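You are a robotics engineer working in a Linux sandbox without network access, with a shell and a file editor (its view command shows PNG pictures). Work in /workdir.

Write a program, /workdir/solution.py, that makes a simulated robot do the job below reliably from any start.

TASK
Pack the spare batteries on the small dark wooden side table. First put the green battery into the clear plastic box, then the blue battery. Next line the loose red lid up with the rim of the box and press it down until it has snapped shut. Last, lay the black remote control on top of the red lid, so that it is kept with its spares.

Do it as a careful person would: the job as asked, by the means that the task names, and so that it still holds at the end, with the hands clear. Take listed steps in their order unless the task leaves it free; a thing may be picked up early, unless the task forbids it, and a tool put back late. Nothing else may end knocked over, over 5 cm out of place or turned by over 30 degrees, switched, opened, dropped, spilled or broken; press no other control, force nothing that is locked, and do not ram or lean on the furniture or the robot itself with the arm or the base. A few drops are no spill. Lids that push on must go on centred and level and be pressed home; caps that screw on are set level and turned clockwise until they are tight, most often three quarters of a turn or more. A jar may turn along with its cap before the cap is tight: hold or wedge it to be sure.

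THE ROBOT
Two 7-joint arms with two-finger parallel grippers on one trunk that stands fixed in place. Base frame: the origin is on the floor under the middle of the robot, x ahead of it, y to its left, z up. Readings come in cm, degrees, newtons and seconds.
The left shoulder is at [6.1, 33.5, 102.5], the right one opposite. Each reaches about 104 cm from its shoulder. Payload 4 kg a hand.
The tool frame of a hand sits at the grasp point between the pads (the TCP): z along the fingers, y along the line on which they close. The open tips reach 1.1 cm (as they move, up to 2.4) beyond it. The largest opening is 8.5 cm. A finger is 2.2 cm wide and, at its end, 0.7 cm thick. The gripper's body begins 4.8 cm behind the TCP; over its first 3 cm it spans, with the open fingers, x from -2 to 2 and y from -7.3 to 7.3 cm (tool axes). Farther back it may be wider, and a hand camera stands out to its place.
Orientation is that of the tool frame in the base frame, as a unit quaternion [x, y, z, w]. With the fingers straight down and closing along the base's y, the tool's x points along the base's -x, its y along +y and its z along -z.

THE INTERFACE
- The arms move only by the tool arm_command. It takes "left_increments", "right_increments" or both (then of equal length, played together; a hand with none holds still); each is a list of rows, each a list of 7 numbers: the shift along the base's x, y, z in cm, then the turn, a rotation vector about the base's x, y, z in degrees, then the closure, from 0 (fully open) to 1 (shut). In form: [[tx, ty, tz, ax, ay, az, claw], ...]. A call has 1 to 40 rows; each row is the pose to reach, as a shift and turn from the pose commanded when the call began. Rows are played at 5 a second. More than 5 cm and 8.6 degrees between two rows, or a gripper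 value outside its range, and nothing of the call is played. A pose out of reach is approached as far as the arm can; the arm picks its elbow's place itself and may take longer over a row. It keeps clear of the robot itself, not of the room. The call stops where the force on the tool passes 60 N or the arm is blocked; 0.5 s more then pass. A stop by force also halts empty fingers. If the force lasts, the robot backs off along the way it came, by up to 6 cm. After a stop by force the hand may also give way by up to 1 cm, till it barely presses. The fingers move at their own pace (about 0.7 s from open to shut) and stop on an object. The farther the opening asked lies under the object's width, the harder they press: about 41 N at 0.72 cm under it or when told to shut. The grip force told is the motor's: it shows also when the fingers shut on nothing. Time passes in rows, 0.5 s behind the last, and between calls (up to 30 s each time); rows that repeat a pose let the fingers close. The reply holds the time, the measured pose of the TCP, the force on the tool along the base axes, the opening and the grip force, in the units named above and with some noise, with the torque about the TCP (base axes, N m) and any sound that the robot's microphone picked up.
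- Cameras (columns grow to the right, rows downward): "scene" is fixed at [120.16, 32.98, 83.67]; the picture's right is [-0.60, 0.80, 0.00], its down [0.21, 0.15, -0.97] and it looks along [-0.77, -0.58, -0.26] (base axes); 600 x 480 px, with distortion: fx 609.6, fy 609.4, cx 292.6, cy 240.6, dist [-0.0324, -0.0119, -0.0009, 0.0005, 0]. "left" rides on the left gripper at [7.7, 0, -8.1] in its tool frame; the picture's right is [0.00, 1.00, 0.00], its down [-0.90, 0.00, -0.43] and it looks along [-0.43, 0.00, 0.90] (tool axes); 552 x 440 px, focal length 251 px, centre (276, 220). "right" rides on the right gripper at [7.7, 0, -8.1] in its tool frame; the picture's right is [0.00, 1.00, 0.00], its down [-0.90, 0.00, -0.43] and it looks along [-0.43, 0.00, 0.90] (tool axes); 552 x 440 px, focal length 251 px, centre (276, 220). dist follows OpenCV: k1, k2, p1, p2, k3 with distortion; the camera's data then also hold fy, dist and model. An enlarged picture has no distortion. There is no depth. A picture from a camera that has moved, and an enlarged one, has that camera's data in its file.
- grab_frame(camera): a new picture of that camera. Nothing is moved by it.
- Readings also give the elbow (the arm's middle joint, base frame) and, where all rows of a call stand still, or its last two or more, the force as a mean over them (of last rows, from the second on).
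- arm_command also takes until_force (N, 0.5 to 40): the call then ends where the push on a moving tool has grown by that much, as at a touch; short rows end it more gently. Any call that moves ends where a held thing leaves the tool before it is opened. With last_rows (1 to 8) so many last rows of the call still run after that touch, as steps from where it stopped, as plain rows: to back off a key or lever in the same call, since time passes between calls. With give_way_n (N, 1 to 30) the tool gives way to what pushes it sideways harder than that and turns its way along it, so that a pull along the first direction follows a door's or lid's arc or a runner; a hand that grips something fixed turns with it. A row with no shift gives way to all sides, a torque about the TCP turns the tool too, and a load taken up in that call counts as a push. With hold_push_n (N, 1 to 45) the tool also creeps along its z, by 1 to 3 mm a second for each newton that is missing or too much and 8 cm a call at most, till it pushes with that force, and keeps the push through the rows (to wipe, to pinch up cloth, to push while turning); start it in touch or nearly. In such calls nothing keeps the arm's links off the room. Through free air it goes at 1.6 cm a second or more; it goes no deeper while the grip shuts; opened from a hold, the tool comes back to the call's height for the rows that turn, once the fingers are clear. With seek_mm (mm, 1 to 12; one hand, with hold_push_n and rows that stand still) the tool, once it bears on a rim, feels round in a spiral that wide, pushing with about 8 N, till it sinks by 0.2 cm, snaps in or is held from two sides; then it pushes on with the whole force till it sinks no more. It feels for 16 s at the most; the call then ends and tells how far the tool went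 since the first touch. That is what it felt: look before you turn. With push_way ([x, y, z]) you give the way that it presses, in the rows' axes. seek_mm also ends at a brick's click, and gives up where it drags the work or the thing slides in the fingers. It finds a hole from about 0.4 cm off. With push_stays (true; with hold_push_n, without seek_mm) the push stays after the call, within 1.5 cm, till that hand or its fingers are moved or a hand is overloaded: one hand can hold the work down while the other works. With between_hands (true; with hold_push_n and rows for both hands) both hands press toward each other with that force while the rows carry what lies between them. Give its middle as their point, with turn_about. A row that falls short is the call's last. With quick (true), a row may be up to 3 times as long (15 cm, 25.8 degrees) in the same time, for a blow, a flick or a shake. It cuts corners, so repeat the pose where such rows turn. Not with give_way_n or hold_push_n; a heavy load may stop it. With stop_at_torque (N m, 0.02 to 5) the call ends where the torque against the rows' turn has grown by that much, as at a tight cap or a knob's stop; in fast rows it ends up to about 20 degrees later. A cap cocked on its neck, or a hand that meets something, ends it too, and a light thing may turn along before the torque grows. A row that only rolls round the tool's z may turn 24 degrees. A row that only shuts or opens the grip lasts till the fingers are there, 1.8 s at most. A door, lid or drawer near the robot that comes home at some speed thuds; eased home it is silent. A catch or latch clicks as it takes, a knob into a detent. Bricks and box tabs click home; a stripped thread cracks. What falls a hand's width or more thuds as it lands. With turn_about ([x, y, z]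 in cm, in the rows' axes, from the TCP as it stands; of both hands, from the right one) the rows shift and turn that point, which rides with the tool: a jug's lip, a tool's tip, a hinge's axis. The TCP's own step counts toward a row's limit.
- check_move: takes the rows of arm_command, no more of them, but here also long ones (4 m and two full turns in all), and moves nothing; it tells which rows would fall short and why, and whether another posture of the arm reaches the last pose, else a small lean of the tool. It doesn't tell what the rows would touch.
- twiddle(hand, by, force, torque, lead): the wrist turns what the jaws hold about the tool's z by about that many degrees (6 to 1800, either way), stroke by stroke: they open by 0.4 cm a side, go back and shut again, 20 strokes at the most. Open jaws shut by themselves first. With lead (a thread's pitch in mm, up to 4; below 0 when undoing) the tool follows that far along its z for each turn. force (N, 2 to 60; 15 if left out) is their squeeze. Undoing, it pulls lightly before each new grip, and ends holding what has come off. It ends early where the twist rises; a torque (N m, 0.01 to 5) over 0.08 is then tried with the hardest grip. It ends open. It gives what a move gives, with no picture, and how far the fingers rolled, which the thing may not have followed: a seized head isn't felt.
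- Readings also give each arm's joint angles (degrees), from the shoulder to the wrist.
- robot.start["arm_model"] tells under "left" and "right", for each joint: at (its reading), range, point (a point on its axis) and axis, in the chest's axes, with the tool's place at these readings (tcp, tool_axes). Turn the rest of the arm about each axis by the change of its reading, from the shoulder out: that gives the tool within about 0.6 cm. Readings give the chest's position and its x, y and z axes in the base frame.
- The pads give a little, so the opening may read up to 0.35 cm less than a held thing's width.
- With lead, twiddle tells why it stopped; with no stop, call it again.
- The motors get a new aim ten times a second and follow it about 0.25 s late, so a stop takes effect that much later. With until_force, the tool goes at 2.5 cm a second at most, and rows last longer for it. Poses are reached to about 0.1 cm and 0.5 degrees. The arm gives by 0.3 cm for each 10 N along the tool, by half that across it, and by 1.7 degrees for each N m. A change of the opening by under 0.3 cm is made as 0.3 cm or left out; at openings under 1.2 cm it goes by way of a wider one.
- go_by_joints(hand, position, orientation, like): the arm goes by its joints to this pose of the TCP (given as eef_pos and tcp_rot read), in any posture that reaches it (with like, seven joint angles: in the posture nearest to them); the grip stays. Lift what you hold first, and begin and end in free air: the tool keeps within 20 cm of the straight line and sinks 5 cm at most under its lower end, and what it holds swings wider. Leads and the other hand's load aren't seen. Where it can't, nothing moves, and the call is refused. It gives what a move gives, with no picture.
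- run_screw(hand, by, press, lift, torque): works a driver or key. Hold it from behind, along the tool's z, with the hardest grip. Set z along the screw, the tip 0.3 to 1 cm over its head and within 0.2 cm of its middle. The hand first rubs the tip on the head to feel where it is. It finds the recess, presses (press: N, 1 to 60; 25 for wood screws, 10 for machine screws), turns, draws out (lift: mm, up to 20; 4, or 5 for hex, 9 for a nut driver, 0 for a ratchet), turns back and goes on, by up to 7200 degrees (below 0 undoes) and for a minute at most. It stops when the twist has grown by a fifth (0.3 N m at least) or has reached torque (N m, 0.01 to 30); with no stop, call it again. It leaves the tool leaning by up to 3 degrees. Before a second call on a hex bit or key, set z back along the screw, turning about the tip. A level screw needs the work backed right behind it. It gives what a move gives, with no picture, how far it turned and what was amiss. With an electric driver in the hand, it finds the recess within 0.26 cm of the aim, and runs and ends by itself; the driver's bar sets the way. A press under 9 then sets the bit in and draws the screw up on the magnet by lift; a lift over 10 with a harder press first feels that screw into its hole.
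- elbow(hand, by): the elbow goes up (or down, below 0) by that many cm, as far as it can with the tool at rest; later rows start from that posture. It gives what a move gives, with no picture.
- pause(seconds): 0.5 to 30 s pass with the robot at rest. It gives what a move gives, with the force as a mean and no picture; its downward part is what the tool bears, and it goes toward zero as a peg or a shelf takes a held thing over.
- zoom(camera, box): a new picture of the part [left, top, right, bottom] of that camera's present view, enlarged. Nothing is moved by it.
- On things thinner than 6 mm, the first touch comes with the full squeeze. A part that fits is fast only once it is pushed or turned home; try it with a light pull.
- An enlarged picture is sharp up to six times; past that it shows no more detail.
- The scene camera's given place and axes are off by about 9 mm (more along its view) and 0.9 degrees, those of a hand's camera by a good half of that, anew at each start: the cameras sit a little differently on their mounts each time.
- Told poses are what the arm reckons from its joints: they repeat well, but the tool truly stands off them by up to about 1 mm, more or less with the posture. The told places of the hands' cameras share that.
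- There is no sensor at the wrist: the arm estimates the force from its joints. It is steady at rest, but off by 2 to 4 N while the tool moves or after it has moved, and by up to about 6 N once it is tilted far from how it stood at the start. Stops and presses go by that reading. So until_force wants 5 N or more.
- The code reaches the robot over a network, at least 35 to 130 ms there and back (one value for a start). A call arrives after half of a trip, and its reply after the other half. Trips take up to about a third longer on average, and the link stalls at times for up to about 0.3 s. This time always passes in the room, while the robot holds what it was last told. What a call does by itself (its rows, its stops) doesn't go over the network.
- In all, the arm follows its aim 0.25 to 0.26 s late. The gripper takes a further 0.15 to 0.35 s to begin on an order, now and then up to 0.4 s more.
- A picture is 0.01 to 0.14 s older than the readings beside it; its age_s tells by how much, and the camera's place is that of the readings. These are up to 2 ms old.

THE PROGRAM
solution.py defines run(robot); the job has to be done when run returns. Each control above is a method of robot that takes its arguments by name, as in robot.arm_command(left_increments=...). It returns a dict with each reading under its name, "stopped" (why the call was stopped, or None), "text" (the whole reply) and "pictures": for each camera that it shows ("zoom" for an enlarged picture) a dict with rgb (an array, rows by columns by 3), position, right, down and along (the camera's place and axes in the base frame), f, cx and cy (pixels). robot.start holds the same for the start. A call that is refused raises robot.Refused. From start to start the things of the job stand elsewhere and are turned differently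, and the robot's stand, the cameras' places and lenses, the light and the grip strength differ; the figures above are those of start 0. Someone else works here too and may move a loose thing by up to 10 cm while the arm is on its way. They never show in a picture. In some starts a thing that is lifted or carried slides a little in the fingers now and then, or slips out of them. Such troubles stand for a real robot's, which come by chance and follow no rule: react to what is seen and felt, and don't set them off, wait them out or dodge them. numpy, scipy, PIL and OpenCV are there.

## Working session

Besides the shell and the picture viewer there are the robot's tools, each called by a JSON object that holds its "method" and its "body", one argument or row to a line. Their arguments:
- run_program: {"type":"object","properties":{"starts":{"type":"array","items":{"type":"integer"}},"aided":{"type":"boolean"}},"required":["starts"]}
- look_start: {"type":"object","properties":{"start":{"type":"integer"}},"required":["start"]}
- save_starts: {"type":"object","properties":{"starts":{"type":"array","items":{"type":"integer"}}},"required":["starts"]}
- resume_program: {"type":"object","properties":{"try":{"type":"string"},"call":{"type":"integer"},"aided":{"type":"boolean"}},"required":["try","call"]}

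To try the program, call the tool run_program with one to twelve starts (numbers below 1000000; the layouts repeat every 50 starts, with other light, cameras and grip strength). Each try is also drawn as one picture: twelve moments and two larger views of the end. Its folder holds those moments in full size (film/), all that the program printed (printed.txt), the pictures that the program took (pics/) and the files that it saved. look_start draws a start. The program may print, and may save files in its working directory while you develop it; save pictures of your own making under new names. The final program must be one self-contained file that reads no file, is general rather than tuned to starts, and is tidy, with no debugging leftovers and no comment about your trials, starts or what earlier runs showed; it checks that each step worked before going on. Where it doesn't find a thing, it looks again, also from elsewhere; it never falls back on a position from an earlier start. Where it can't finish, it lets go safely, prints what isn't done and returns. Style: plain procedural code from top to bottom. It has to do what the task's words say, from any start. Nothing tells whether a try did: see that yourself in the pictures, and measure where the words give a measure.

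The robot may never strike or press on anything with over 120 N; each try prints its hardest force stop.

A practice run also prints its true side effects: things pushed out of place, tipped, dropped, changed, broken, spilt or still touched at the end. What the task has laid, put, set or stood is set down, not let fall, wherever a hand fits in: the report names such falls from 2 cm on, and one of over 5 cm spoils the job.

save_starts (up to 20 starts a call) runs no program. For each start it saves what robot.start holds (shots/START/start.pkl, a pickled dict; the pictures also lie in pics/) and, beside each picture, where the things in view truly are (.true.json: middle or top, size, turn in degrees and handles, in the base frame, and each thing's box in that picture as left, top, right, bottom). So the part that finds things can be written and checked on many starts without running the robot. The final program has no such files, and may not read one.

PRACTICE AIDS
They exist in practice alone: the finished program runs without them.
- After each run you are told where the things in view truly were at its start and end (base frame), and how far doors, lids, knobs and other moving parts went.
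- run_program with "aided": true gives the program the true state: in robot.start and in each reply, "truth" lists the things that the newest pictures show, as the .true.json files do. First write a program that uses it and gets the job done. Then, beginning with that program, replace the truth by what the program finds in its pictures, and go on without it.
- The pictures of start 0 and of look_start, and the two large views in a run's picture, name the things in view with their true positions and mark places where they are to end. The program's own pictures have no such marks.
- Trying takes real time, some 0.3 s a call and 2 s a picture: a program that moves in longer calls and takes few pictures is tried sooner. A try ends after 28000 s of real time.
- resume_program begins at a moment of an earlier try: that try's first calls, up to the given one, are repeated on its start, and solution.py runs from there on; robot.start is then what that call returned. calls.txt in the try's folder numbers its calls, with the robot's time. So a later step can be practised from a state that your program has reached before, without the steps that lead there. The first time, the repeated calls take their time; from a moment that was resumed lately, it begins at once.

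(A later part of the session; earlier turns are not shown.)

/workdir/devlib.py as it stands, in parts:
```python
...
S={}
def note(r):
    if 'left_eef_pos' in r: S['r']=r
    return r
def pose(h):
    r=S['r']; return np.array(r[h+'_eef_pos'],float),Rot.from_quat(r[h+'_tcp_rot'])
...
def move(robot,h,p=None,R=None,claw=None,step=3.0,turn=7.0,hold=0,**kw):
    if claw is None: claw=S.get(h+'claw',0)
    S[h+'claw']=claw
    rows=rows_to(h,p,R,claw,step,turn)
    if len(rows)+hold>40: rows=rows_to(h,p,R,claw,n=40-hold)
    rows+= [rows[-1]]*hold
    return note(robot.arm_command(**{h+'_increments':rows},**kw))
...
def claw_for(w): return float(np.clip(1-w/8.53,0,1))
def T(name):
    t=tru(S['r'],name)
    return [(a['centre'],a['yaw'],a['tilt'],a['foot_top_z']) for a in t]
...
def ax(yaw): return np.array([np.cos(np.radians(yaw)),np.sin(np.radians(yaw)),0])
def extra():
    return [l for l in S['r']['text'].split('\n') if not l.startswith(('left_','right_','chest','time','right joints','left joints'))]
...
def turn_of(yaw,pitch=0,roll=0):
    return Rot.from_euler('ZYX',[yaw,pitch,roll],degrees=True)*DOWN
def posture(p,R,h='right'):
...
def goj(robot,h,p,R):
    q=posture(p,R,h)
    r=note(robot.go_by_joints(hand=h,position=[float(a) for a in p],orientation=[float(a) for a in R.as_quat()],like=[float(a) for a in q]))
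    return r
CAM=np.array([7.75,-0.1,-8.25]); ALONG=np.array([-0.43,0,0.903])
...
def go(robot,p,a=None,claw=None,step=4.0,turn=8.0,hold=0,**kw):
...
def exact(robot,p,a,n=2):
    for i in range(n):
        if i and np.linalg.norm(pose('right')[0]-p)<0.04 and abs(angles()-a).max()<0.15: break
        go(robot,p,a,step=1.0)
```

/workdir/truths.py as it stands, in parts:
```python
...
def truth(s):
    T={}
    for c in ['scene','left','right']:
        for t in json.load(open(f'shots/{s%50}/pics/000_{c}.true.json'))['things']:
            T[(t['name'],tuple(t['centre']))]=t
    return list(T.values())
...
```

{"method": "run_program", "body": {
  "starts": [4,15,2],
  "aided": true
}}

```text
start 4: the program ran to its end; ended at 54 s after 41 calls; force stops 0; side effects: none; picture: runs/017_start4/film.png
truly, at the start (base frame, cm): rechargeable battery middle [65.9, 5.8, 47.7], turned -54.0 degrees; food box middle [70.4, -15.5, 50.0], turned -101.0 degrees; rechargeable battery middle [56.3, -2.6, 47.7], turned 60.0 degrees; disc player remote middle [51.3, 5.1, 47.9], turned -97.0 degrees; lid middle [52.7, -15.0, 48.8], turned -90.0 degrees; disc player remote play button middle [55.6, 5.7, 49.0], slid to -0.0 (shut 0.0, open 0.2); disc player remote eject button middle [58.0, 5.4, 49.0], slid to -0.0 (shut 0.0, open 0.2); disc player remote stop button middle [55.3, 3.5, 49.0], slid to -0.0 (shut 0.0, open 0.2); coaster middle [75.2, 2.0, 47.2], turned -90.0 degrees
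truly, at the end (base frame, cm): rechargeable battery middle [65.9, 5.8, 47.7], turned -54.0 degrees; food box middle [71.5, -15.6, 50.0], turned -102.0 degrees; rechargeable battery middle [56.3, -2.6, 47.7], turned 60.0 degrees; disc player remote middle [51.3, 5.1, 47.9], turned -97.0 degrees; lid middle [71.3, -15.5, 53.6], turned -101.0 degrees; coaster middle [75.2, 2.0, 47.2], turned -90.0 degrees; disc player remote stop button middle [55.3, 3.5, 49.0], slid to -0.0 (shut 0.0, open 0.2); disc player remote eject button middle [58.0, 5.4, 49.0], slid to -0.0 (shut 0.0, open 0.2); disc player remote play button middle [55.6, 5.7, 49.0], slid to -0.0 (shut 0.0, open 0.2)
truly, parts that move: disc player remote play button slides from 0 (shut) to 2 (open) mm: -0 at the start, -0 to -0 on the way, -0 at the end; disc player remote eject button slides from 0 (shut) to 2 (open) mm: -0 at the start, -0 to -0 on the way, -0 at the end; disc player remote stop button slides from 0 (shut) to 2 (open) mm: -0 at the start, -0 to -0 on the way, -0 at the end

start 15: the program ran to its end; ended at 40 s after 29 calls; force stops 0; side effects: none; picture: runs/017_start15/film.png
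truly, at the start (base frame, cm): rechargeable battery middle [73.1, 4.0, 47.7], turned 0.0 degrees; food box middle [72.0, -17.5, 50.0], turned 85.0 degrees; rechargeable battery middle [69.6, -3.0, 47.7], turned -90.0 degrees; disc player remote middle [61.6, 3.0, 47.9], turned -90.0 degrees; lid middle [58.1, -15.0, 48.8], turned -90.0 degrees; disc player remote play button middle [65.8, 4.1, 49.0], slid to -0.0 (shut 0.0, open 0.2); disc player remote eject button middle [68.2, 4.1, 49.0], slid to -0.0 (shut 0.0, open 0.2); disc player remote stop button middle [65.8, 1.9, 49.0], slid to -0.0 (shut 0.0, open 0.2); coaster middle [80.6, 2.0, 47.2], turned -90.0 degrees
truly, at the end (base frame, cm): rechargeable battery middle [73.1, 4.0, 47.7], turned 0.0 degrees; food box middle [72.7, -17.5, 50.0], turned 84.0 degrees; rechargeable battery middle [69.6, -3.0, 47.7], turned -90.0 degrees; disc player remote middle [61.6, 3.0, 47.9], turned -90.0 degrees; lid middle [72.4, -17.5, 53.6], turned -97.0 degrees; disc player remote stop button middle [65.8, 1.9, 49.0], slid to -0.0 (shut 0.0, open 0.2); disc player remote eject button middle [68.2, 4.1, 49.0], slid to -0.0 (shut 0.0, open 0.2); disc player remote play button middle [65.8, 4.1, 49.0], slid to -0.0 (shut 0.0, open 0.2); coaster middle [80.6, 2.0, 47.2], turned -90.0 degrees
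truly, parts that move: disc player remote play button slides from 0 (shut) to 2 (open) mm: -0 at the start, -0 to -0 on the way, -0 at the end; disc player remote eject button slides from 0 (shut) to 2 (open) mm: -0 at the start, -0 to -0 on the way, -0 at the end; disc player remote stop button slides from 0 (shut) to 2 (open) mm: -0 at the start, -0 to -0 on the way, -0 at the end

start 2: the program ran to its end; ended at 61 s after 42 calls; force stops 0; side effects: none; picture: runs/017_start2/film.png
truly, at the start (base frame, cm): rechargeable battery middle [64.5, 1.4, 47.7], turned 0.0 degrees; food box middle [66.7, -20.0, 50.0], turned 104.0 degrees; rechargeable battery middle [61.0, -5.6, 47.7], turned -90.0 degrees; disc player remote middle [53.0, 0.4, 47.9], turned -90.0 degrees; lid middle [49.5, -17.6, 48.8], turned -90.0 degrees; disc player remote eject button middle [59.6, 1.5, 49.0], slid to -0.0 (shut 0.0, open 0.2); disc player remote play button middle [57.2, 1.5, 49.0], slid to -0.0 (shut 0.0, open 0.2); disc player remote stop button middle [57.2, -0.7, 49.0], slid to -0.0 (shut 0.0, open 0.2); coaster middle [72.0, -0.6, 47.2], turned -90.0 degrees; grey cushion middle [17.1, -53.0, 52.3]
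truly, at the end (base frame, cm): rechargeable battery middle [64.5, 1.4, 47.7], turned 0.0 degrees; food box middle [67.8, -19.6, 50.0], turned 105.0 degrees; rechargeable battery middle [61.0, -5.6, 47.7], turned -90.0 degrees; disc player remote middle [53.0, 0.4, 47.9], turned -90.0 degrees; lid middle [67.8, -19.7, 53.4], turned -75.0 degrees; disc player remote stop button middle [57.2, -0.7, 49.0], slid to -0.0 (shut 0.0, open 0.2); disc player remote eject button middle [59.6, 1.5, 49.0], slid to -0.0 (shut 0.0, open 0.2); coaster middle [72.0, -0.6, 47.2], turned -90.0 degrees; disc player remote play button middle [57.2, 1.5, 49.0], slid to -0.0 (shut 0.0, open 0.2)
truly, parts that move: disc player remote eject button slides from 0 (shut) to 2 (open) mm: -0 at the start, -0 to -0 on the way, -0 at the end; disc player remote play button slides from 0 (shut) to 2 (open) mm: -0 at the start, -0 to -0 on the way, -0 at the end; disc player remote stop button slides from 0 (shut) to 2 (open) mm: -0 at the start, -0 to -0 on the way, -0 at the end
```

```bash
cd /workdir; for s in 4 15 2; do echo == $s; cat runs/017_start$s/res.txt | cut -c1-200 | sed "s/  */ /g" ; done
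```

```text
== 4
(0, 0, 0)
over 57.92 F -0.2 w 1.19 rel [-0.7 0.1 5.6] 0.0 7 box [70.4, -15.5] -101.0 []
hook 56.43 F -1.5 w 1.19 rel [-0.7 -0. 4.1] 0.0 7 box [70.4, -15.5] -101.0 []
push 56.39 F -0.1 w 1.19 rel [0. 0. 4.] 0.0 7 box [70.6, -15.6] -101.0 []
level 56.3 F 1.2 w 1.19 rel [-0.1 -0. 3.6] 0.0 4 box [70.7, -15.7] -101.0 []
open 56.19 F -0.4 w 1.73 rel [0. 0. 3.1] 0.0 0 box [70.6, -15.7] -101.0 []
(0.25, 0, 0)
over 57.81 F -0.3 w 1.19 rel [-0.5 0. 5.5] 0.0 7 box [70.7, -15.7] -101.0 []
hook 56.39 F 0.3 w 1.19 rel [-0.5 0. 4.1] 0.0 7 box [70.7, -15.7] -101.0 []
push 56.41 F -1.4 w 1.19 rel [-0.1 -0. 4. ] 0.0 7 box [71.2, -15.8] -101.0 []
level 56.16 F -1.2 w 1.19 rel [-0.1 -0. 3.5] 0.0 3 box [71.2, -15.7] -101.0 []
open 56.33 F -0.7 w 1.73 rel [0. 0. 3.1] 0.0 0 box [71.2, -15.7] -101.0 []
(0, 0.15, 0)
over 58.01 F -0.8 w 1.19 rel [-0.5 0. 5.6] 0.0 7 box [71.2, -15.7] -101.0 []
hook 56.4 F -0.5 w 1.19 rel [-0.8 0.1 4. ] 0.0 7 box [71.3, -15.6] -101.0 []
push 56.36 F -0.4 w 1.19 rel [-0.1 -0. 4. ] 0.0 7 box [71.5, -15.8] -101.0 []
level 56.32 F 0.9 w 1.19 rel [-0.1 0.1 3.7] 1.0 5 box [71.5, -15.6] -102.0 []
open 56.29 F -1.4 w 1.73 rel [-0.2 0.1 3.6] 1.0 9 box [71.5, -15.6] -102.0 []
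FAIL 58.26 F 0.0 w 1.73 rel [-0.2 0.1 3.6] 1.0 9 box [71.5, -15.6] -102.0 []
== 15
(0, 0, 0)
over 57.76 F 0.6 w 1.19 rel [-0.8 0. 5.3] 0.0 7 box [72.0, -17.5] 85.0 []
hook 56.43 F 1.3 w 1.19 rel [-0.7 0. 4. ] 0.0 7 box [72.0, -17.5] 85.0 []
push 56.39 F 1.2 w 1.19 rel [0. 0. 4.] 0.0 7 box [72.1, -17.5] 85.0 []
level 56.26 F 0.5 w 1.19 rel [-0.1 -0. 3.5] 0.0 3 box [72.3, -17.5] 85.0 []
open 56.25 F 0.6 w 1.72 rel [0. 0. 3.1] 0.0 0 box [72.3, -17.5] 85.0 []
(0, 0.1, -1)
over 57.83 F -1.2 w 1.19 rel [-0.7 0. 5.4] -1.0 7 box [72.4, -17.5] 85.0 []
hook 56.38 F 0.0 w 1.19 rel [-0.6 0.1 4.2] -2.0 11 box [72.4, -17.5] 86.0 []
push 56.44 F -0.4 w 1.19 rel [-0.2 -0. 4.3] -1.0 11 box [72.7, -17.5] 84.0 []
level 56.27 F 1.4 w 0.53 rel [-0.3 -0. 3.6] -1.0 9 box [72.7, -17.5] 84.0 STOP []
open 56.25 F 1.3 w 1.72 rel [-0.3 -0. 3.6] -1.0 9 box [72.7, -17.5] 84.0 []
FAIL 58.24 F 0.5 w 1.72 rel [-0.3 -0. 3.6] -1.0 9 box [72.7, -17.5] 84.0 []
== 2
(0, 0, 0)
over 57.88 F -1.2 w 1.2 rel [-0.7 0.1 5.5] 0.0 7 box [66.7, -20.0] 104.0 []
hook 56.42 F -0.4 w 1.2 rel [-0.8 -0.1 4.1] 0.0 7 box [66.7, -20.0] 104.0 []
push 56.42 F -1.8 w 1.2 rel [-0.1 0. 4.1] 0.0 7 box [66.9, -19.9] 104.0 []
level 56.22 F -2.2 w 1.2 rel [0. 0. 3.5] 0.0 3 box [66.9, -19.9] 104.0 []
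open 56.22 F -1.4 w 1.73 rel [0. 0.1 3.1] 0.0 0 box [66.9, -20.0] 104.0 []
(0.1, 0.1, 0.5)
over 57.88 F -1.3 w 1.2 rel [-0.6 0.1 5.5] 0.0 7 box [66.9, -19.9] 104.0 []
hook 56.33 F 0.1 w 1.2 rel [-0.6 0. 4. ] 0.0 8 box [66.9, -19.9] 104.0 []
push 56.4 F -1.3 w 1.2 rel [-0.1 0. 4.1] 0.0 8 box [67.2, -19.8] 104.0 []
level 56.27 F -0.6 w 1.2 rel [-0.1 0. 3.6] -1.0 4 box [67.3, -19.8] 105.0 []
open 56.28 F -1.3 w 1.73 rel [0. 0. 3.1] 0.0 0 box [67.3, -19.8] 105.0 []
(0.2, -0.2, 0)
over 57.88 F -0.2 w 1.2 rel [-0.5 -0.2 5.5] 0.0 7 box [67.4, -19.7] 105.0 []
hook 56.42 F 0.1 w 1.2 rel [-0.2 -0.1 4. ] 2.0 9 box [67.2, -19.8] 104.0 []
push 56.4 F -1.3 w 1.2 rel [-0.1 -0.2 4. ] 0.0 9 box [67.8, -19.5] 106.0 []
level 56.3 F 0.8 w 1.2 rel [-0.1 -0.2 3.6] 0.0 6 box [67.9, -19.6] 105.0 []
open 56.28 F -0.2 w 1.73 rel [-0. -0.1 3.4] 0.0 4 box [67.8, -19.6] 105.0 []
FAIL 58.23 F -0.6 w 1.73 rel [-0. -0.1 3.4] 0.0 4 box [67.8, -19.6] 105.0 []
```

```bash
cd /workdir; cat > exp.py <<'EOF'
import sys
def st(tag):
    r=S['r']; p=pose('right')[0]; l=T('lid')[0]; b=T('food box')[0]; R=Rot.from_euler('z',(b[1]%180)-90,degrees=True)
    S['line']=S.get('line','')+' | %s %s %d/%d%s'%(tag,' '.join('%.1f'%v for v in R.inv().apply(np.array(l[0])-b[0])),(l[1]-b[1]+90)%180-90,l[2],' STOP' if r['stopped'] else '')
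def flush(): print(S.pop('line',''),T('food box')[0][:2]); sys.stdout.flush()
def rel(robot,rows,c,**kw): return note(robot.arm_command(right_increments=[[*map(float,r),0,0,0,c] for r in rows],**kw))
def run(robot):
    sys.stdout=open('res.txt','w')
    note(robot.start); h='right'
    move(robot,'left',[38,30,93],step=5)
    L=np.array(T('lid')[0][0])*[1,1,0]; by0=int(T('food box')[0][1]); c0=np.array(T('food box')[0][0])*[1,1,0]
    go(robot,L+[0,0,66],[270,0,0],claw_for(2.4))
    a=[270,0,0]; g=L+[-4.05,0,51.74]
    tests={-101:[(0,0.15,0),(0,-0.15,0),(0.1,0.1,0.7),(0,0,1.5),(0.1,0.22,0),(0,0,0)],85:[(0,0.1,-1),(0.1,-0.1,0.7),(-0.1,0.1,0),(0,0,-1),(0,-0.2,0),(0,0,0)],104:[(0.2,-0.2,0),(0,0.2,0),(-0.1,0,0),(0,0.1,0),(0,-0.1,0),(0,0,0)]}[by0]
    for k,off in enumerate(tests):
        go(robot,g+[0,0,1],a,claw_for(2.0)); exact(robot,g,a)
        rel(robot,[[0,0,0]],claw_for(0.9)); S['rightclaw']=claw_for(0.9)
        go(robot,g*[1,1,0]+[0,0,59.3],a,step=2)
        if S['r']['right_width']<1.1: st('lost'); flush(); break
        c=np.array(T('food box')[0][0])*[1,1,0]; d=(T('food box')[0][1]%180)-90
        Rz=Rot.from_euler('z',d,degrees=True); a2=np.array([270+d+off[2],0,0])
        go(robot,c+Rz.apply([-4.3,0,0])+[0,0,59],a2,step=2)
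        e=c-np.array(T('lid')[0][0])*[1,1,0]; p=pose(h)[0]*[1,1,0]+e+Rz.apply([off[0],off[1],0]); S['line']=str(off)
        u=Rz.apply([1,0,0]); v=Rz.apply([0,1,0]); edge=np.array([0,0,6.1-2.35])
        piv=p-0.35*u
        def at(x,z,roll):
            R=Rot.from_rotvec(-np.cross([0,0,1],u)*roll,degrees=True)
            return piv+x*u+[0,0,53.1+z]+R.apply(0.35*u+edge),[a2[0],0,roll]
        exact(robot,*at(-0.7,1.0,7))
        go(robot,*at(-0.7,-0.28,7),step=0.25,until_force=5); st('hook')
        go(robot,*at(0.2,-0.28,7),step=0.2); st('push')
        go(robot,*at(0.5,-0.55,1.5),step=0.15,turn=1,until_force=5); st('level')
        rel(robot,[[0,0,0]],claw_for(1.7)); st('open'); rel(robot,[[0,0,3]],claw_for(1.7))
        for n in range(4):
            l=T('lid')[0]; c=np.array(l[0])*[1,1,0]
            if l[0][2]<53.2: break
            o=c-np.array(T('food box')[0][0])*[1,1,0]
            w=u if (l[2]>6 and o@u<0) else -u if l[2]>6 else v*(1 if (o@v<-0.04 or (abs(o@v)<0.04 and n%2)) else -1)
            half=4.9+0.7 if abs(w@u)>0.5 else 8.8+1.1
            s=c-w*(half+0.6)
            go(robot,s+[0,0,59],[a2[0],0,0],1); go(robot,s+[0,0,54.9],step=1,until_force=5); go(robot,s+1.2*w+[0,0,54.9],step=0.15); go(robot,s+[0,0,55.5]); st('nudge%d%d'%(round(w@u),round(w@v))); go(robot,s+[0,0,59])
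        l=T('lid')[0]; c=np.array(l[0])*[1,1,0]
        if l[0][2]>53.2: st('FAIL'); flush(); break
        flush()
        if np.linalg.norm(c-c0)>1.5:
            go(robot,c+[0,0,58],[a2[0],0,0],1); go(robot,c+[0,0,55],step=0.2,until_force=5); rel(robot,[[0,0,-0.3]],1); rel(robot,[(c0-c)*i/6 for i in range(1,7)],1); rel(robot,[[0,0,3]],1)
            l=T('lid')[0]; c=np.array(l[0])*[1,1,0]
        a=[a2[0]+(l[1]-a2[0]+90)%180-90,0,0]; g=c-4.15*ax(a[0]+90)+[0,0,55.97]
        go(robot,g+[0,0,3],a)
    sys.stdout.flush()
EOF
cat devlib.py exp.py > solution.py
```

```text
(no output)
```

{"method": "run_program", "body": {
  "starts": [4,15,2],
  "aided": true
}}

```text
start 4: the program ran to its end; ended at 122 s after 96 calls; force stops 0; side effects: none; picture: runs/018_start4/film.png
truly, at the start (base frame, cm): rechargeable battery middle [65.9, 5.8, 47.7], turned -54.0 degrees; food box middle [70.4, -15.5, 50.0], turned -101.0 degrees; rechargeable battery middle [56.3, -2.6, 47.7], turned 60.0 degrees; disc player remote middle [51.3, 5.1, 47.9], turned -97.0 degrees; lid middle [52.7, -15.0, 48.8], turned -90.0 degrees; disc player remote play button middle [55.6, 5.7, 49.0], slid to -0.0 (shut 0.0, open 0.2); disc player remote eject button middle [58.0, 5.4, 49.0], slid to -0.0 (shut 0.0, open 0.2); disc player remote stop button middle [55.3, 3.5, 49.0], slid to -0.0 (shut 0.0, open 0.2); coaster middle [75.2, 2.0, 47.2], turned -90.0 degrees
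truly, at the end (base frame, cm): rechargeable battery middle [65.9, 5.8, 47.7], turned -54.0 degrees; food box middle [70.5, -15.6, 50.0], turned -97.0 degrees; rechargeable battery middle [56.3, -2.6, 47.7], turned 60.0 degrees; disc player remote middle [51.3, 5.1, 47.9], turned -97.0 degrees; lid middle [70.5, -15.6, 53.1], turned -97.0 degrees; coaster middle [75.2, 2.0, 47.2], turned -90.0 degrees; disc player remote stop button middle [55.3, 3.5, 49.0], slid to -0.0 (shut 0.0, open 0.2); disc player remote eject button middle [58.0, 5.4, 49.0], slid to -0.0 (shut 0.0, open 0.2); disc player remote play button middle [55.6, 5.7, 49.0], slid to -0.0 (shut 0.0, open 0.2)
truly, parts that move: disc player remote play button slides from 0 (shut) to 2 (open) mm: -0 at the start, -0 to -0 on the way, -0 at the end; disc player remote eject button slides from 0 (shut) to 2 (open) mm: -0 at the start, -0 to -0 on the way, -0 at the end; disc player remote stop button slides from 0 (shut) to 2 (open) mm: -0 at the start, -0 to -0 on the way, -0 at the end

start 15: the program ran to its end; ended at 134 s after 102 calls; force stops 0; side effects: none; picture: runs/018_start15/film.png
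truly, at the start (base frame, cm): rechargeable battery middle [73.1, 4.0, 47.7], turned 0.0 degrees; food box middle [72.0, -17.5, 50.0], turned 85.0 degrees; rechargeable battery middle [69.6, -3.0, 47.7], turned -90.0 degrees; disc player remote middle [61.6, 3.0, 47.9], turned -90.0 degrees; lid middle [58.1, -15.0, 48.8], turned -90.0 degrees; disc player remote play button middle [65.8, 4.1, 49.0], slid to -0.0 (shut 0.0, open 0.2); disc player remote eject button middle [68.2, 4.1, 49.0], slid to -0.0 (shut 0.0, open 0.2); disc player remote stop button middle [65.8, 1.9, 49.0], slid to -0.0 (shut 0.0, open 0.2); coaster middle [80.6, 2.0, 47.2], turned -90.0 degrees
truly, at the end (base frame, cm): rechargeable battery middle [73.1, 4.0, 47.7], turned 0.0 degrees; food box middle [72.2, -17.6, 50.0], turned 84.0 degrees; rechargeable battery middle [69.6, -3.0, 47.7], turned -90.0 degrees; disc player remote middle [61.6, 3.0, 47.9], turned -90.0 degrees; lid middle [72.2, -17.6, 53.1], turned -96.0 degrees; disc player remote stop button middle [65.8, 1.9, 49.0], slid to -0.0 (shut 0.0, open 0.2); disc player remote eject button middle [68.2, 4.1, 49.0], slid to -0.0 (shut 0.0, open 0.2); disc player remote play button middle [65.8, 4.1, 49.0], slid to -0.0 (shut 0.0, open 0.2); coaster middle [80.6, 2.0, 47.2], turned -90.0 degrees
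truly, parts that move: disc player remote play button slides from 0 (shut) to 2 (open) mm: -0 at the start, -0 to -0 on the way, -0 at the end; disc player remote eject button slides from 0 (shut) to 2 (open) mm: -0 at the start, -0 to -0 on the way, -0 at the end; disc player remote stop button slides from 0 (shut) to 2 (open) mm: -0 at the start, -0 to -0 on the way, -0 at the end

start 2: the program ran to its end; ended at 146 s after 106 calls; force stops 0; side effects: none; picture: runs/018_start2/film.png
truly, at the start (base frame, cm): rechargeable battery middle [64.5, 1.4, 47.7], turned 0.0 degrees; food box middle [66.7, -20.0, 50.0], turned 104.0 degrees; rechargeable battery middle [61.0, -5.6, 47.7], turned -90.0 degrees; disc player remote middle [53.0, 0.4, 47.9], turned -90.0 degrees; lid middle [49.5, -17.6, 48.8], turned -90.0 degrees; disc player remote eject button middle [59.6, 1.5, 49.0], slid to -0.0 (shut 0.0, open 0.2); disc player remote play button middle [57.2, 1.5, 49.0], slid to -0.0 (shut 0.0, open 0.2); disc player remote stop button middle [57.2, -0.7, 49.0], slid to -0.0 (shut 0.0, open 0.2); coaster middle [72.0, -0.6, 47.2], turned -90.0 degrees; grey cushion middle [17.1, -53.0, 52.3]
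truly, at the end (base frame, cm): rechargeable battery middle [64.5, 1.4, 47.7], turned 0.0 degrees; food box middle [66.8, -19.9, 50.0], turned 106.0 degrees; rechargeable battery middle [61.0, -5.6, 47.7], turned -90.0 degrees; disc player remote middle [53.0, 0.4, 47.9], turned -90.0 degrees; lid middle [66.7, -20.0, 53.1], turned -74.0 degrees; disc player remote stop button middle [57.2, -0.7, 49.0], slid to -0.0 (shut 0.0, open 0.2); disc player remote eject button middle [59.6, 1.5, 49.0], slid to -0.0 (shut 0.0, open 0.2); disc player remote play button middle [57.2, 1.5, 49.0], slid to -0.0 (shut 0.0, open 0.2); coaster middle [72.0, -0.6, 47.2], turned -90.0 degrees
truly, parts that move: disc player remote eject button slides from 0 (shut) to 2 (open) mm: -0 at the start, -0 to -0 on the way, -0 at the end; disc player remote play button slides from 0 (shut) to 2 (open) mm: -0 at the start, -0 to -0 on the way, -0 at the end; disc player remote stop button slides from 0 (shut) to 2 (open) mm: -0 at the start, -0 to -0 on the way, -0 at the end
```

```bash
cd /workdir; for s in 4 15 2; do echo == $s; cat runs/018_start$s/res.txt | cut -c1-330 ; done
```

```text
== 4
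(0, 0.15, 0) | hook -0.9 0.3 4.9 -1/10 STOP | push -0.1 0.1 4.5 0/10 | level -0.1 -0.0 3.7 0/4 | open 0.1 0.0 3.1 0/0 ([70.8, -15.5, 50.0], -101.0)
(0, -0.15, 0) | hook -1.0 -0.1 4.2 0/7 | push -0.1 -0.0 4.3 0/7 | level 0.0 0.0 3.6 0/2 | open 0.0 -0.1 3.1 0/0 ([71.4, -15.7, 50.0], -101.0)
(0.1, 0.1, 0.7) | hook -0.7 0.1 4.9 -1/9 STOP | push -0.1 0.1 4.3 0/8 | level 0.1 0.1 3.6 0/4 | open 0.0 0.0 3.1 -1/0 ([71.9, -15.9, 50.0], -100.0)
(0, 0, 1.5) | hook -0.8 -0.0 4.1 2/7 | push -0.1 -0.0 4.2 0/7 | level 0.0 0.0 3.6 0/2 | open -0.0 0.1 3.1 0/0 ([71.2, -15.8, 50.0], -99.0)
(0.1, 0.22, 0) | hook -0.8 0.2 4.9 -1/9 STOP | push -0.4 0.1 4.5 -3/10 | level -0.0 0.1 3.4 -1/5 | open -0.1 0.2 3.5 0/5 ([71.8, -15.7, 50.0], -98.0)
(0, 0, 0) | hook -0.8 0.0 4.2 0/7 | push -0.1 -0.0 4.1 0/7 | level 0.0 0.0 3.5 0/1 | open 0.0 0.0 3.1 0/0 ([72.4, -15.7, 50.0], -97.0)
== 15
(0, 0.1, -1) | hook -0.9 0.1 4.2 -1/7 | push -0.2 -0.0 4.3 0/7 | level -0.0 0.1 3.6 0/2 | open 0.0 0.0 3.1 0/0 ([72.5, -17.5, 50.0], 84.0)
(0.1, -0.1, 0.7) | hook -0.7 0.0 4.2 1/7 | push -0.1 -0.0 4.2 0/7 | level 0.0 0.0 3.5 0/1 | open 0.0 0.0 3.1 0/0 ([73.2, -17.5, 50.0], 85.0)
(-0.1, 0.1, 0) | hook -1.0 0.0 4.3 0/7 | push -0.1 -0.0 4.3 0/7 | level 0.0 0.0 3.5 0/2 | open 0.0 0.0 3.1 0/0 ([73.7, -17.6, 50.0], 85.0)
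(0, 0, -1) | hook -0.8 0.0 4.2 -1/7 | push -0.1 -0.1 4.2 0/7 | level 0.0 0.0 3.6 0/2 | open 0.0 0.0 3.1 0/0 ([72.4, -17.6, 50.0], 84.0)
(0, -0.2, 0) | hook -0.8 -0.3 4.5 0/10 | push -0.4 -0.3 4.2 2/12 | level -1.0 -0.0 3.5 2/10 STOP | open -1.0 -0.0 3.5 2/10 | nudge10 0.1 0.0 3.1 1/0 ([73.1, -17.8, 50.0], 83.0)
(0, 0, 0) | hook -0.8 -0.1 4.2 0/6 | push -0.1 -0.0 4.2 0/6 | level 0.1 0.0 3.6 0/2 | open -0.1 -0.0 3.1 0/0 ([73.7, -17.8, 50.0], 84.0)
== 2
(0.2, -0.2, 0) | hook -0.6 -0.2 4.4 1/10 | push -0.7 -0.0 3.5 0/10 STOP | level -0.7 -0.0 3.5 0/10 | open -0.7 -0.0 3.5 0/10 | nudge10 0.0 0.0 3.1 0/0 ([67.4, -19.9, 50.0], 104.0)
(0, 0.2, 0) | hook -0.8 0.3 4.5 0/10 | push -0.3 0.2 4.1 -1/11 | level -0.4 0.0 3.6 -1/9 STOP | open -0.4 0.0 3.6 -1/9 | nudge10 0.1 -0.0 3.1 0/0 ([68.3, -19.5, 50.0], 105.0)
(-0.1, 0, 0) | hook -1.0 -0.0 4.1 0/7 | push -0.1 0.0 4.2 0/7 | level 0.0 0.0 3.5 0/1 | open 0.0 0.0 3.1 0/0 ([67.1, -19.9, 50.0], 106.0)
(0, 0.1, 0) | hook -0.9 0.1 4.1 0/7 | push -0.1 0.0 4.3 0/7 | level 0.0 0.0 3.4 0/1 | open -0.1 0.0 3.1 0/0 ([67.5, -19.7, 50.0], 106.0)
(0, -0.1, 0) | hook -0.8 -0.1 4.4 1/11 | push -0.1 -0.1 4.2 0/9 | level -0.0 -0.1 3.6 0/5 | open 0.0 0.0 3.1 0/0 ([67.8, -19.5, 50.0], 106.0)
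(0, 0, 0) | hook -0.7 0.0 4.2 0/7 | push -0.1 -0.1 4.2 0/7 | level 0.0 0.0 3.5 0/1 | open 0.1 -0.0 3.1 0/0 ([68.3, -19.4, 50.0], 106.0)
```

```bash
cd /workdir; cat > exp.py <<'EOF'
import sys,pickle
AIM=np.array([-0.233,0,0.972])
def vp(T,dist,a): return np.array(T,float)-turn_of(*a).apply(dist*AIM+CAM)
def run(robot):
    sys.stdout=open('res.txt','w')
    note(robot.start); h='right'; V=[]; truth={}
    move(robot,'left',[38,30,93],step=5)
    A=np.array([66,-11,47.])
    views=[(A,44,(180,10,0)),(A,38,(115,0,-10)),(A+[0,-3,0],33,(180,32,0)),(A,38,(245,0,10)),(A+[3,-4,0],28,(195,5,-14))]
    for i,(t,d,a) in enumerate(views):
        p=vp(t,d,a)
        if i==0: goj(robot,h,p,turn_of(*a))
        else: go(robot,p,a,0,step=4.5,turn=8)
        pic=robot.grab_frame(camera='right'); r=S['r']
        print(i,r['time'],p.round(1),pose(h)[0],r['right_joint angles'],posture(p,turn_of(*a)).round(),extra(),list(pic.keys()) if i==0 else '')
        V.append(dict(pic['pictures']['right'],tcp=pose(h)[0],quat=r['right_tcp_rot'],width=r['right_width']))
        for t in pic.get('truth',[]): truth[(t['name'],tuple(t['centre']))]=t
    pickle.dump((V,list(truth.values())),open('survey.pkl','wb'))
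    sys.stdout.flush()
EOF
cat devlib.py exp.py > solution.py; python3 - <<'EOF'
exec(open('/workdir/solution.py').read())
A=np.array([66,-11,47.])
for t,d,a in [(A,44,(180,10,0)),(A,38,(115,0,-10)),(A+[0,-3,0],33,(180,32,0)),(A,38,(245,0,10)),(A+[3,-4,0],28,(195,5,-14))]:
    p=vp(t,d,a); q=posture(p,turn_of(*a)); print(p.round(1),(p+turn_of(*a).apply(CAM)).round(1),q if q is None else q.round())
EOF
```

```text
[ 62.5 -11.1  81.4] [ 68.7 -11.   90.9] [ 23.  47.   0.  81.   6.  43. -27.]
[ 61.9 -14.1  75.2] [ 63.9 -21.7  83.4] [ 18.  51.   0.  87.  -2.  32. -81.]
[ 53.3 -14.1  67.2] [ 55.5 -14.   78.3] [  31.   58.    0.  121.  148.   31. -179.]
[62.  -7.9 75.3] [63.9 -0.3 83.4] [28. 55.  0. 76. 12. 43. 29.]
[ 67.5 -20.3  65.2] [ 74.8 -20.3  73.9] [  5.  69.   0.  67. -21.  44.  27.]
```

```bash
cd /workdir; sed -i 's/^    views=.*/    views=[(A,44,(180,10,0)),(A,37,(115,-8,-8)),(A+[3,0,0],33,(180,20,0)),(A,37,(245,-3,10)),(A+[2,-5,0],28,(195,3,-12))]/' exp.py; cat devlib.py exp.py > solution.py; python3 - <<'EOF'
exec(open('/workdir/solution.py').read())
A=np.array([66,-11,47.])
for t,d,a in [(A,44,(180,10,0)),(A,37,(115,-8,-8)),(A+[3,0,0],33,(180,20,0)),(A,37,(245,-3,10)),(A+[2,-5,0],28,(195,3,-12))]:
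    p=vp(t,d,a); q=posture(p,turn_of(*a)); print(p.round(1),(p+turn_of(*a).apply(CAM)).round(1),q if q is None else q.round())
EOF
```

```text
[ 62.5 -11.1  81.4] [ 68.7 -11.   90.9] [ 23.  47.   0.  81.   6.  43. -27.]
[ 64.4 -16.9  74. ] [ 67.2 -25.3  81.1] [ 10.  56.   0.  79. -15.  41. -65.]
[ 60.8 -11.1  69.4] [ 65.3 -11.   79.8] [ 26.  56.   0.  97.  42.  13. -67.]
[62.7 -6.9 74.2] [64.8  1.1 81.9] [30. 59.  0. 70. 13. 48. 27.]
[ 66.9 -20.5  65.4] [ 74.4 -20.1  73.9] [  6.  68.   0.  67. -17.  45.  22.]
```

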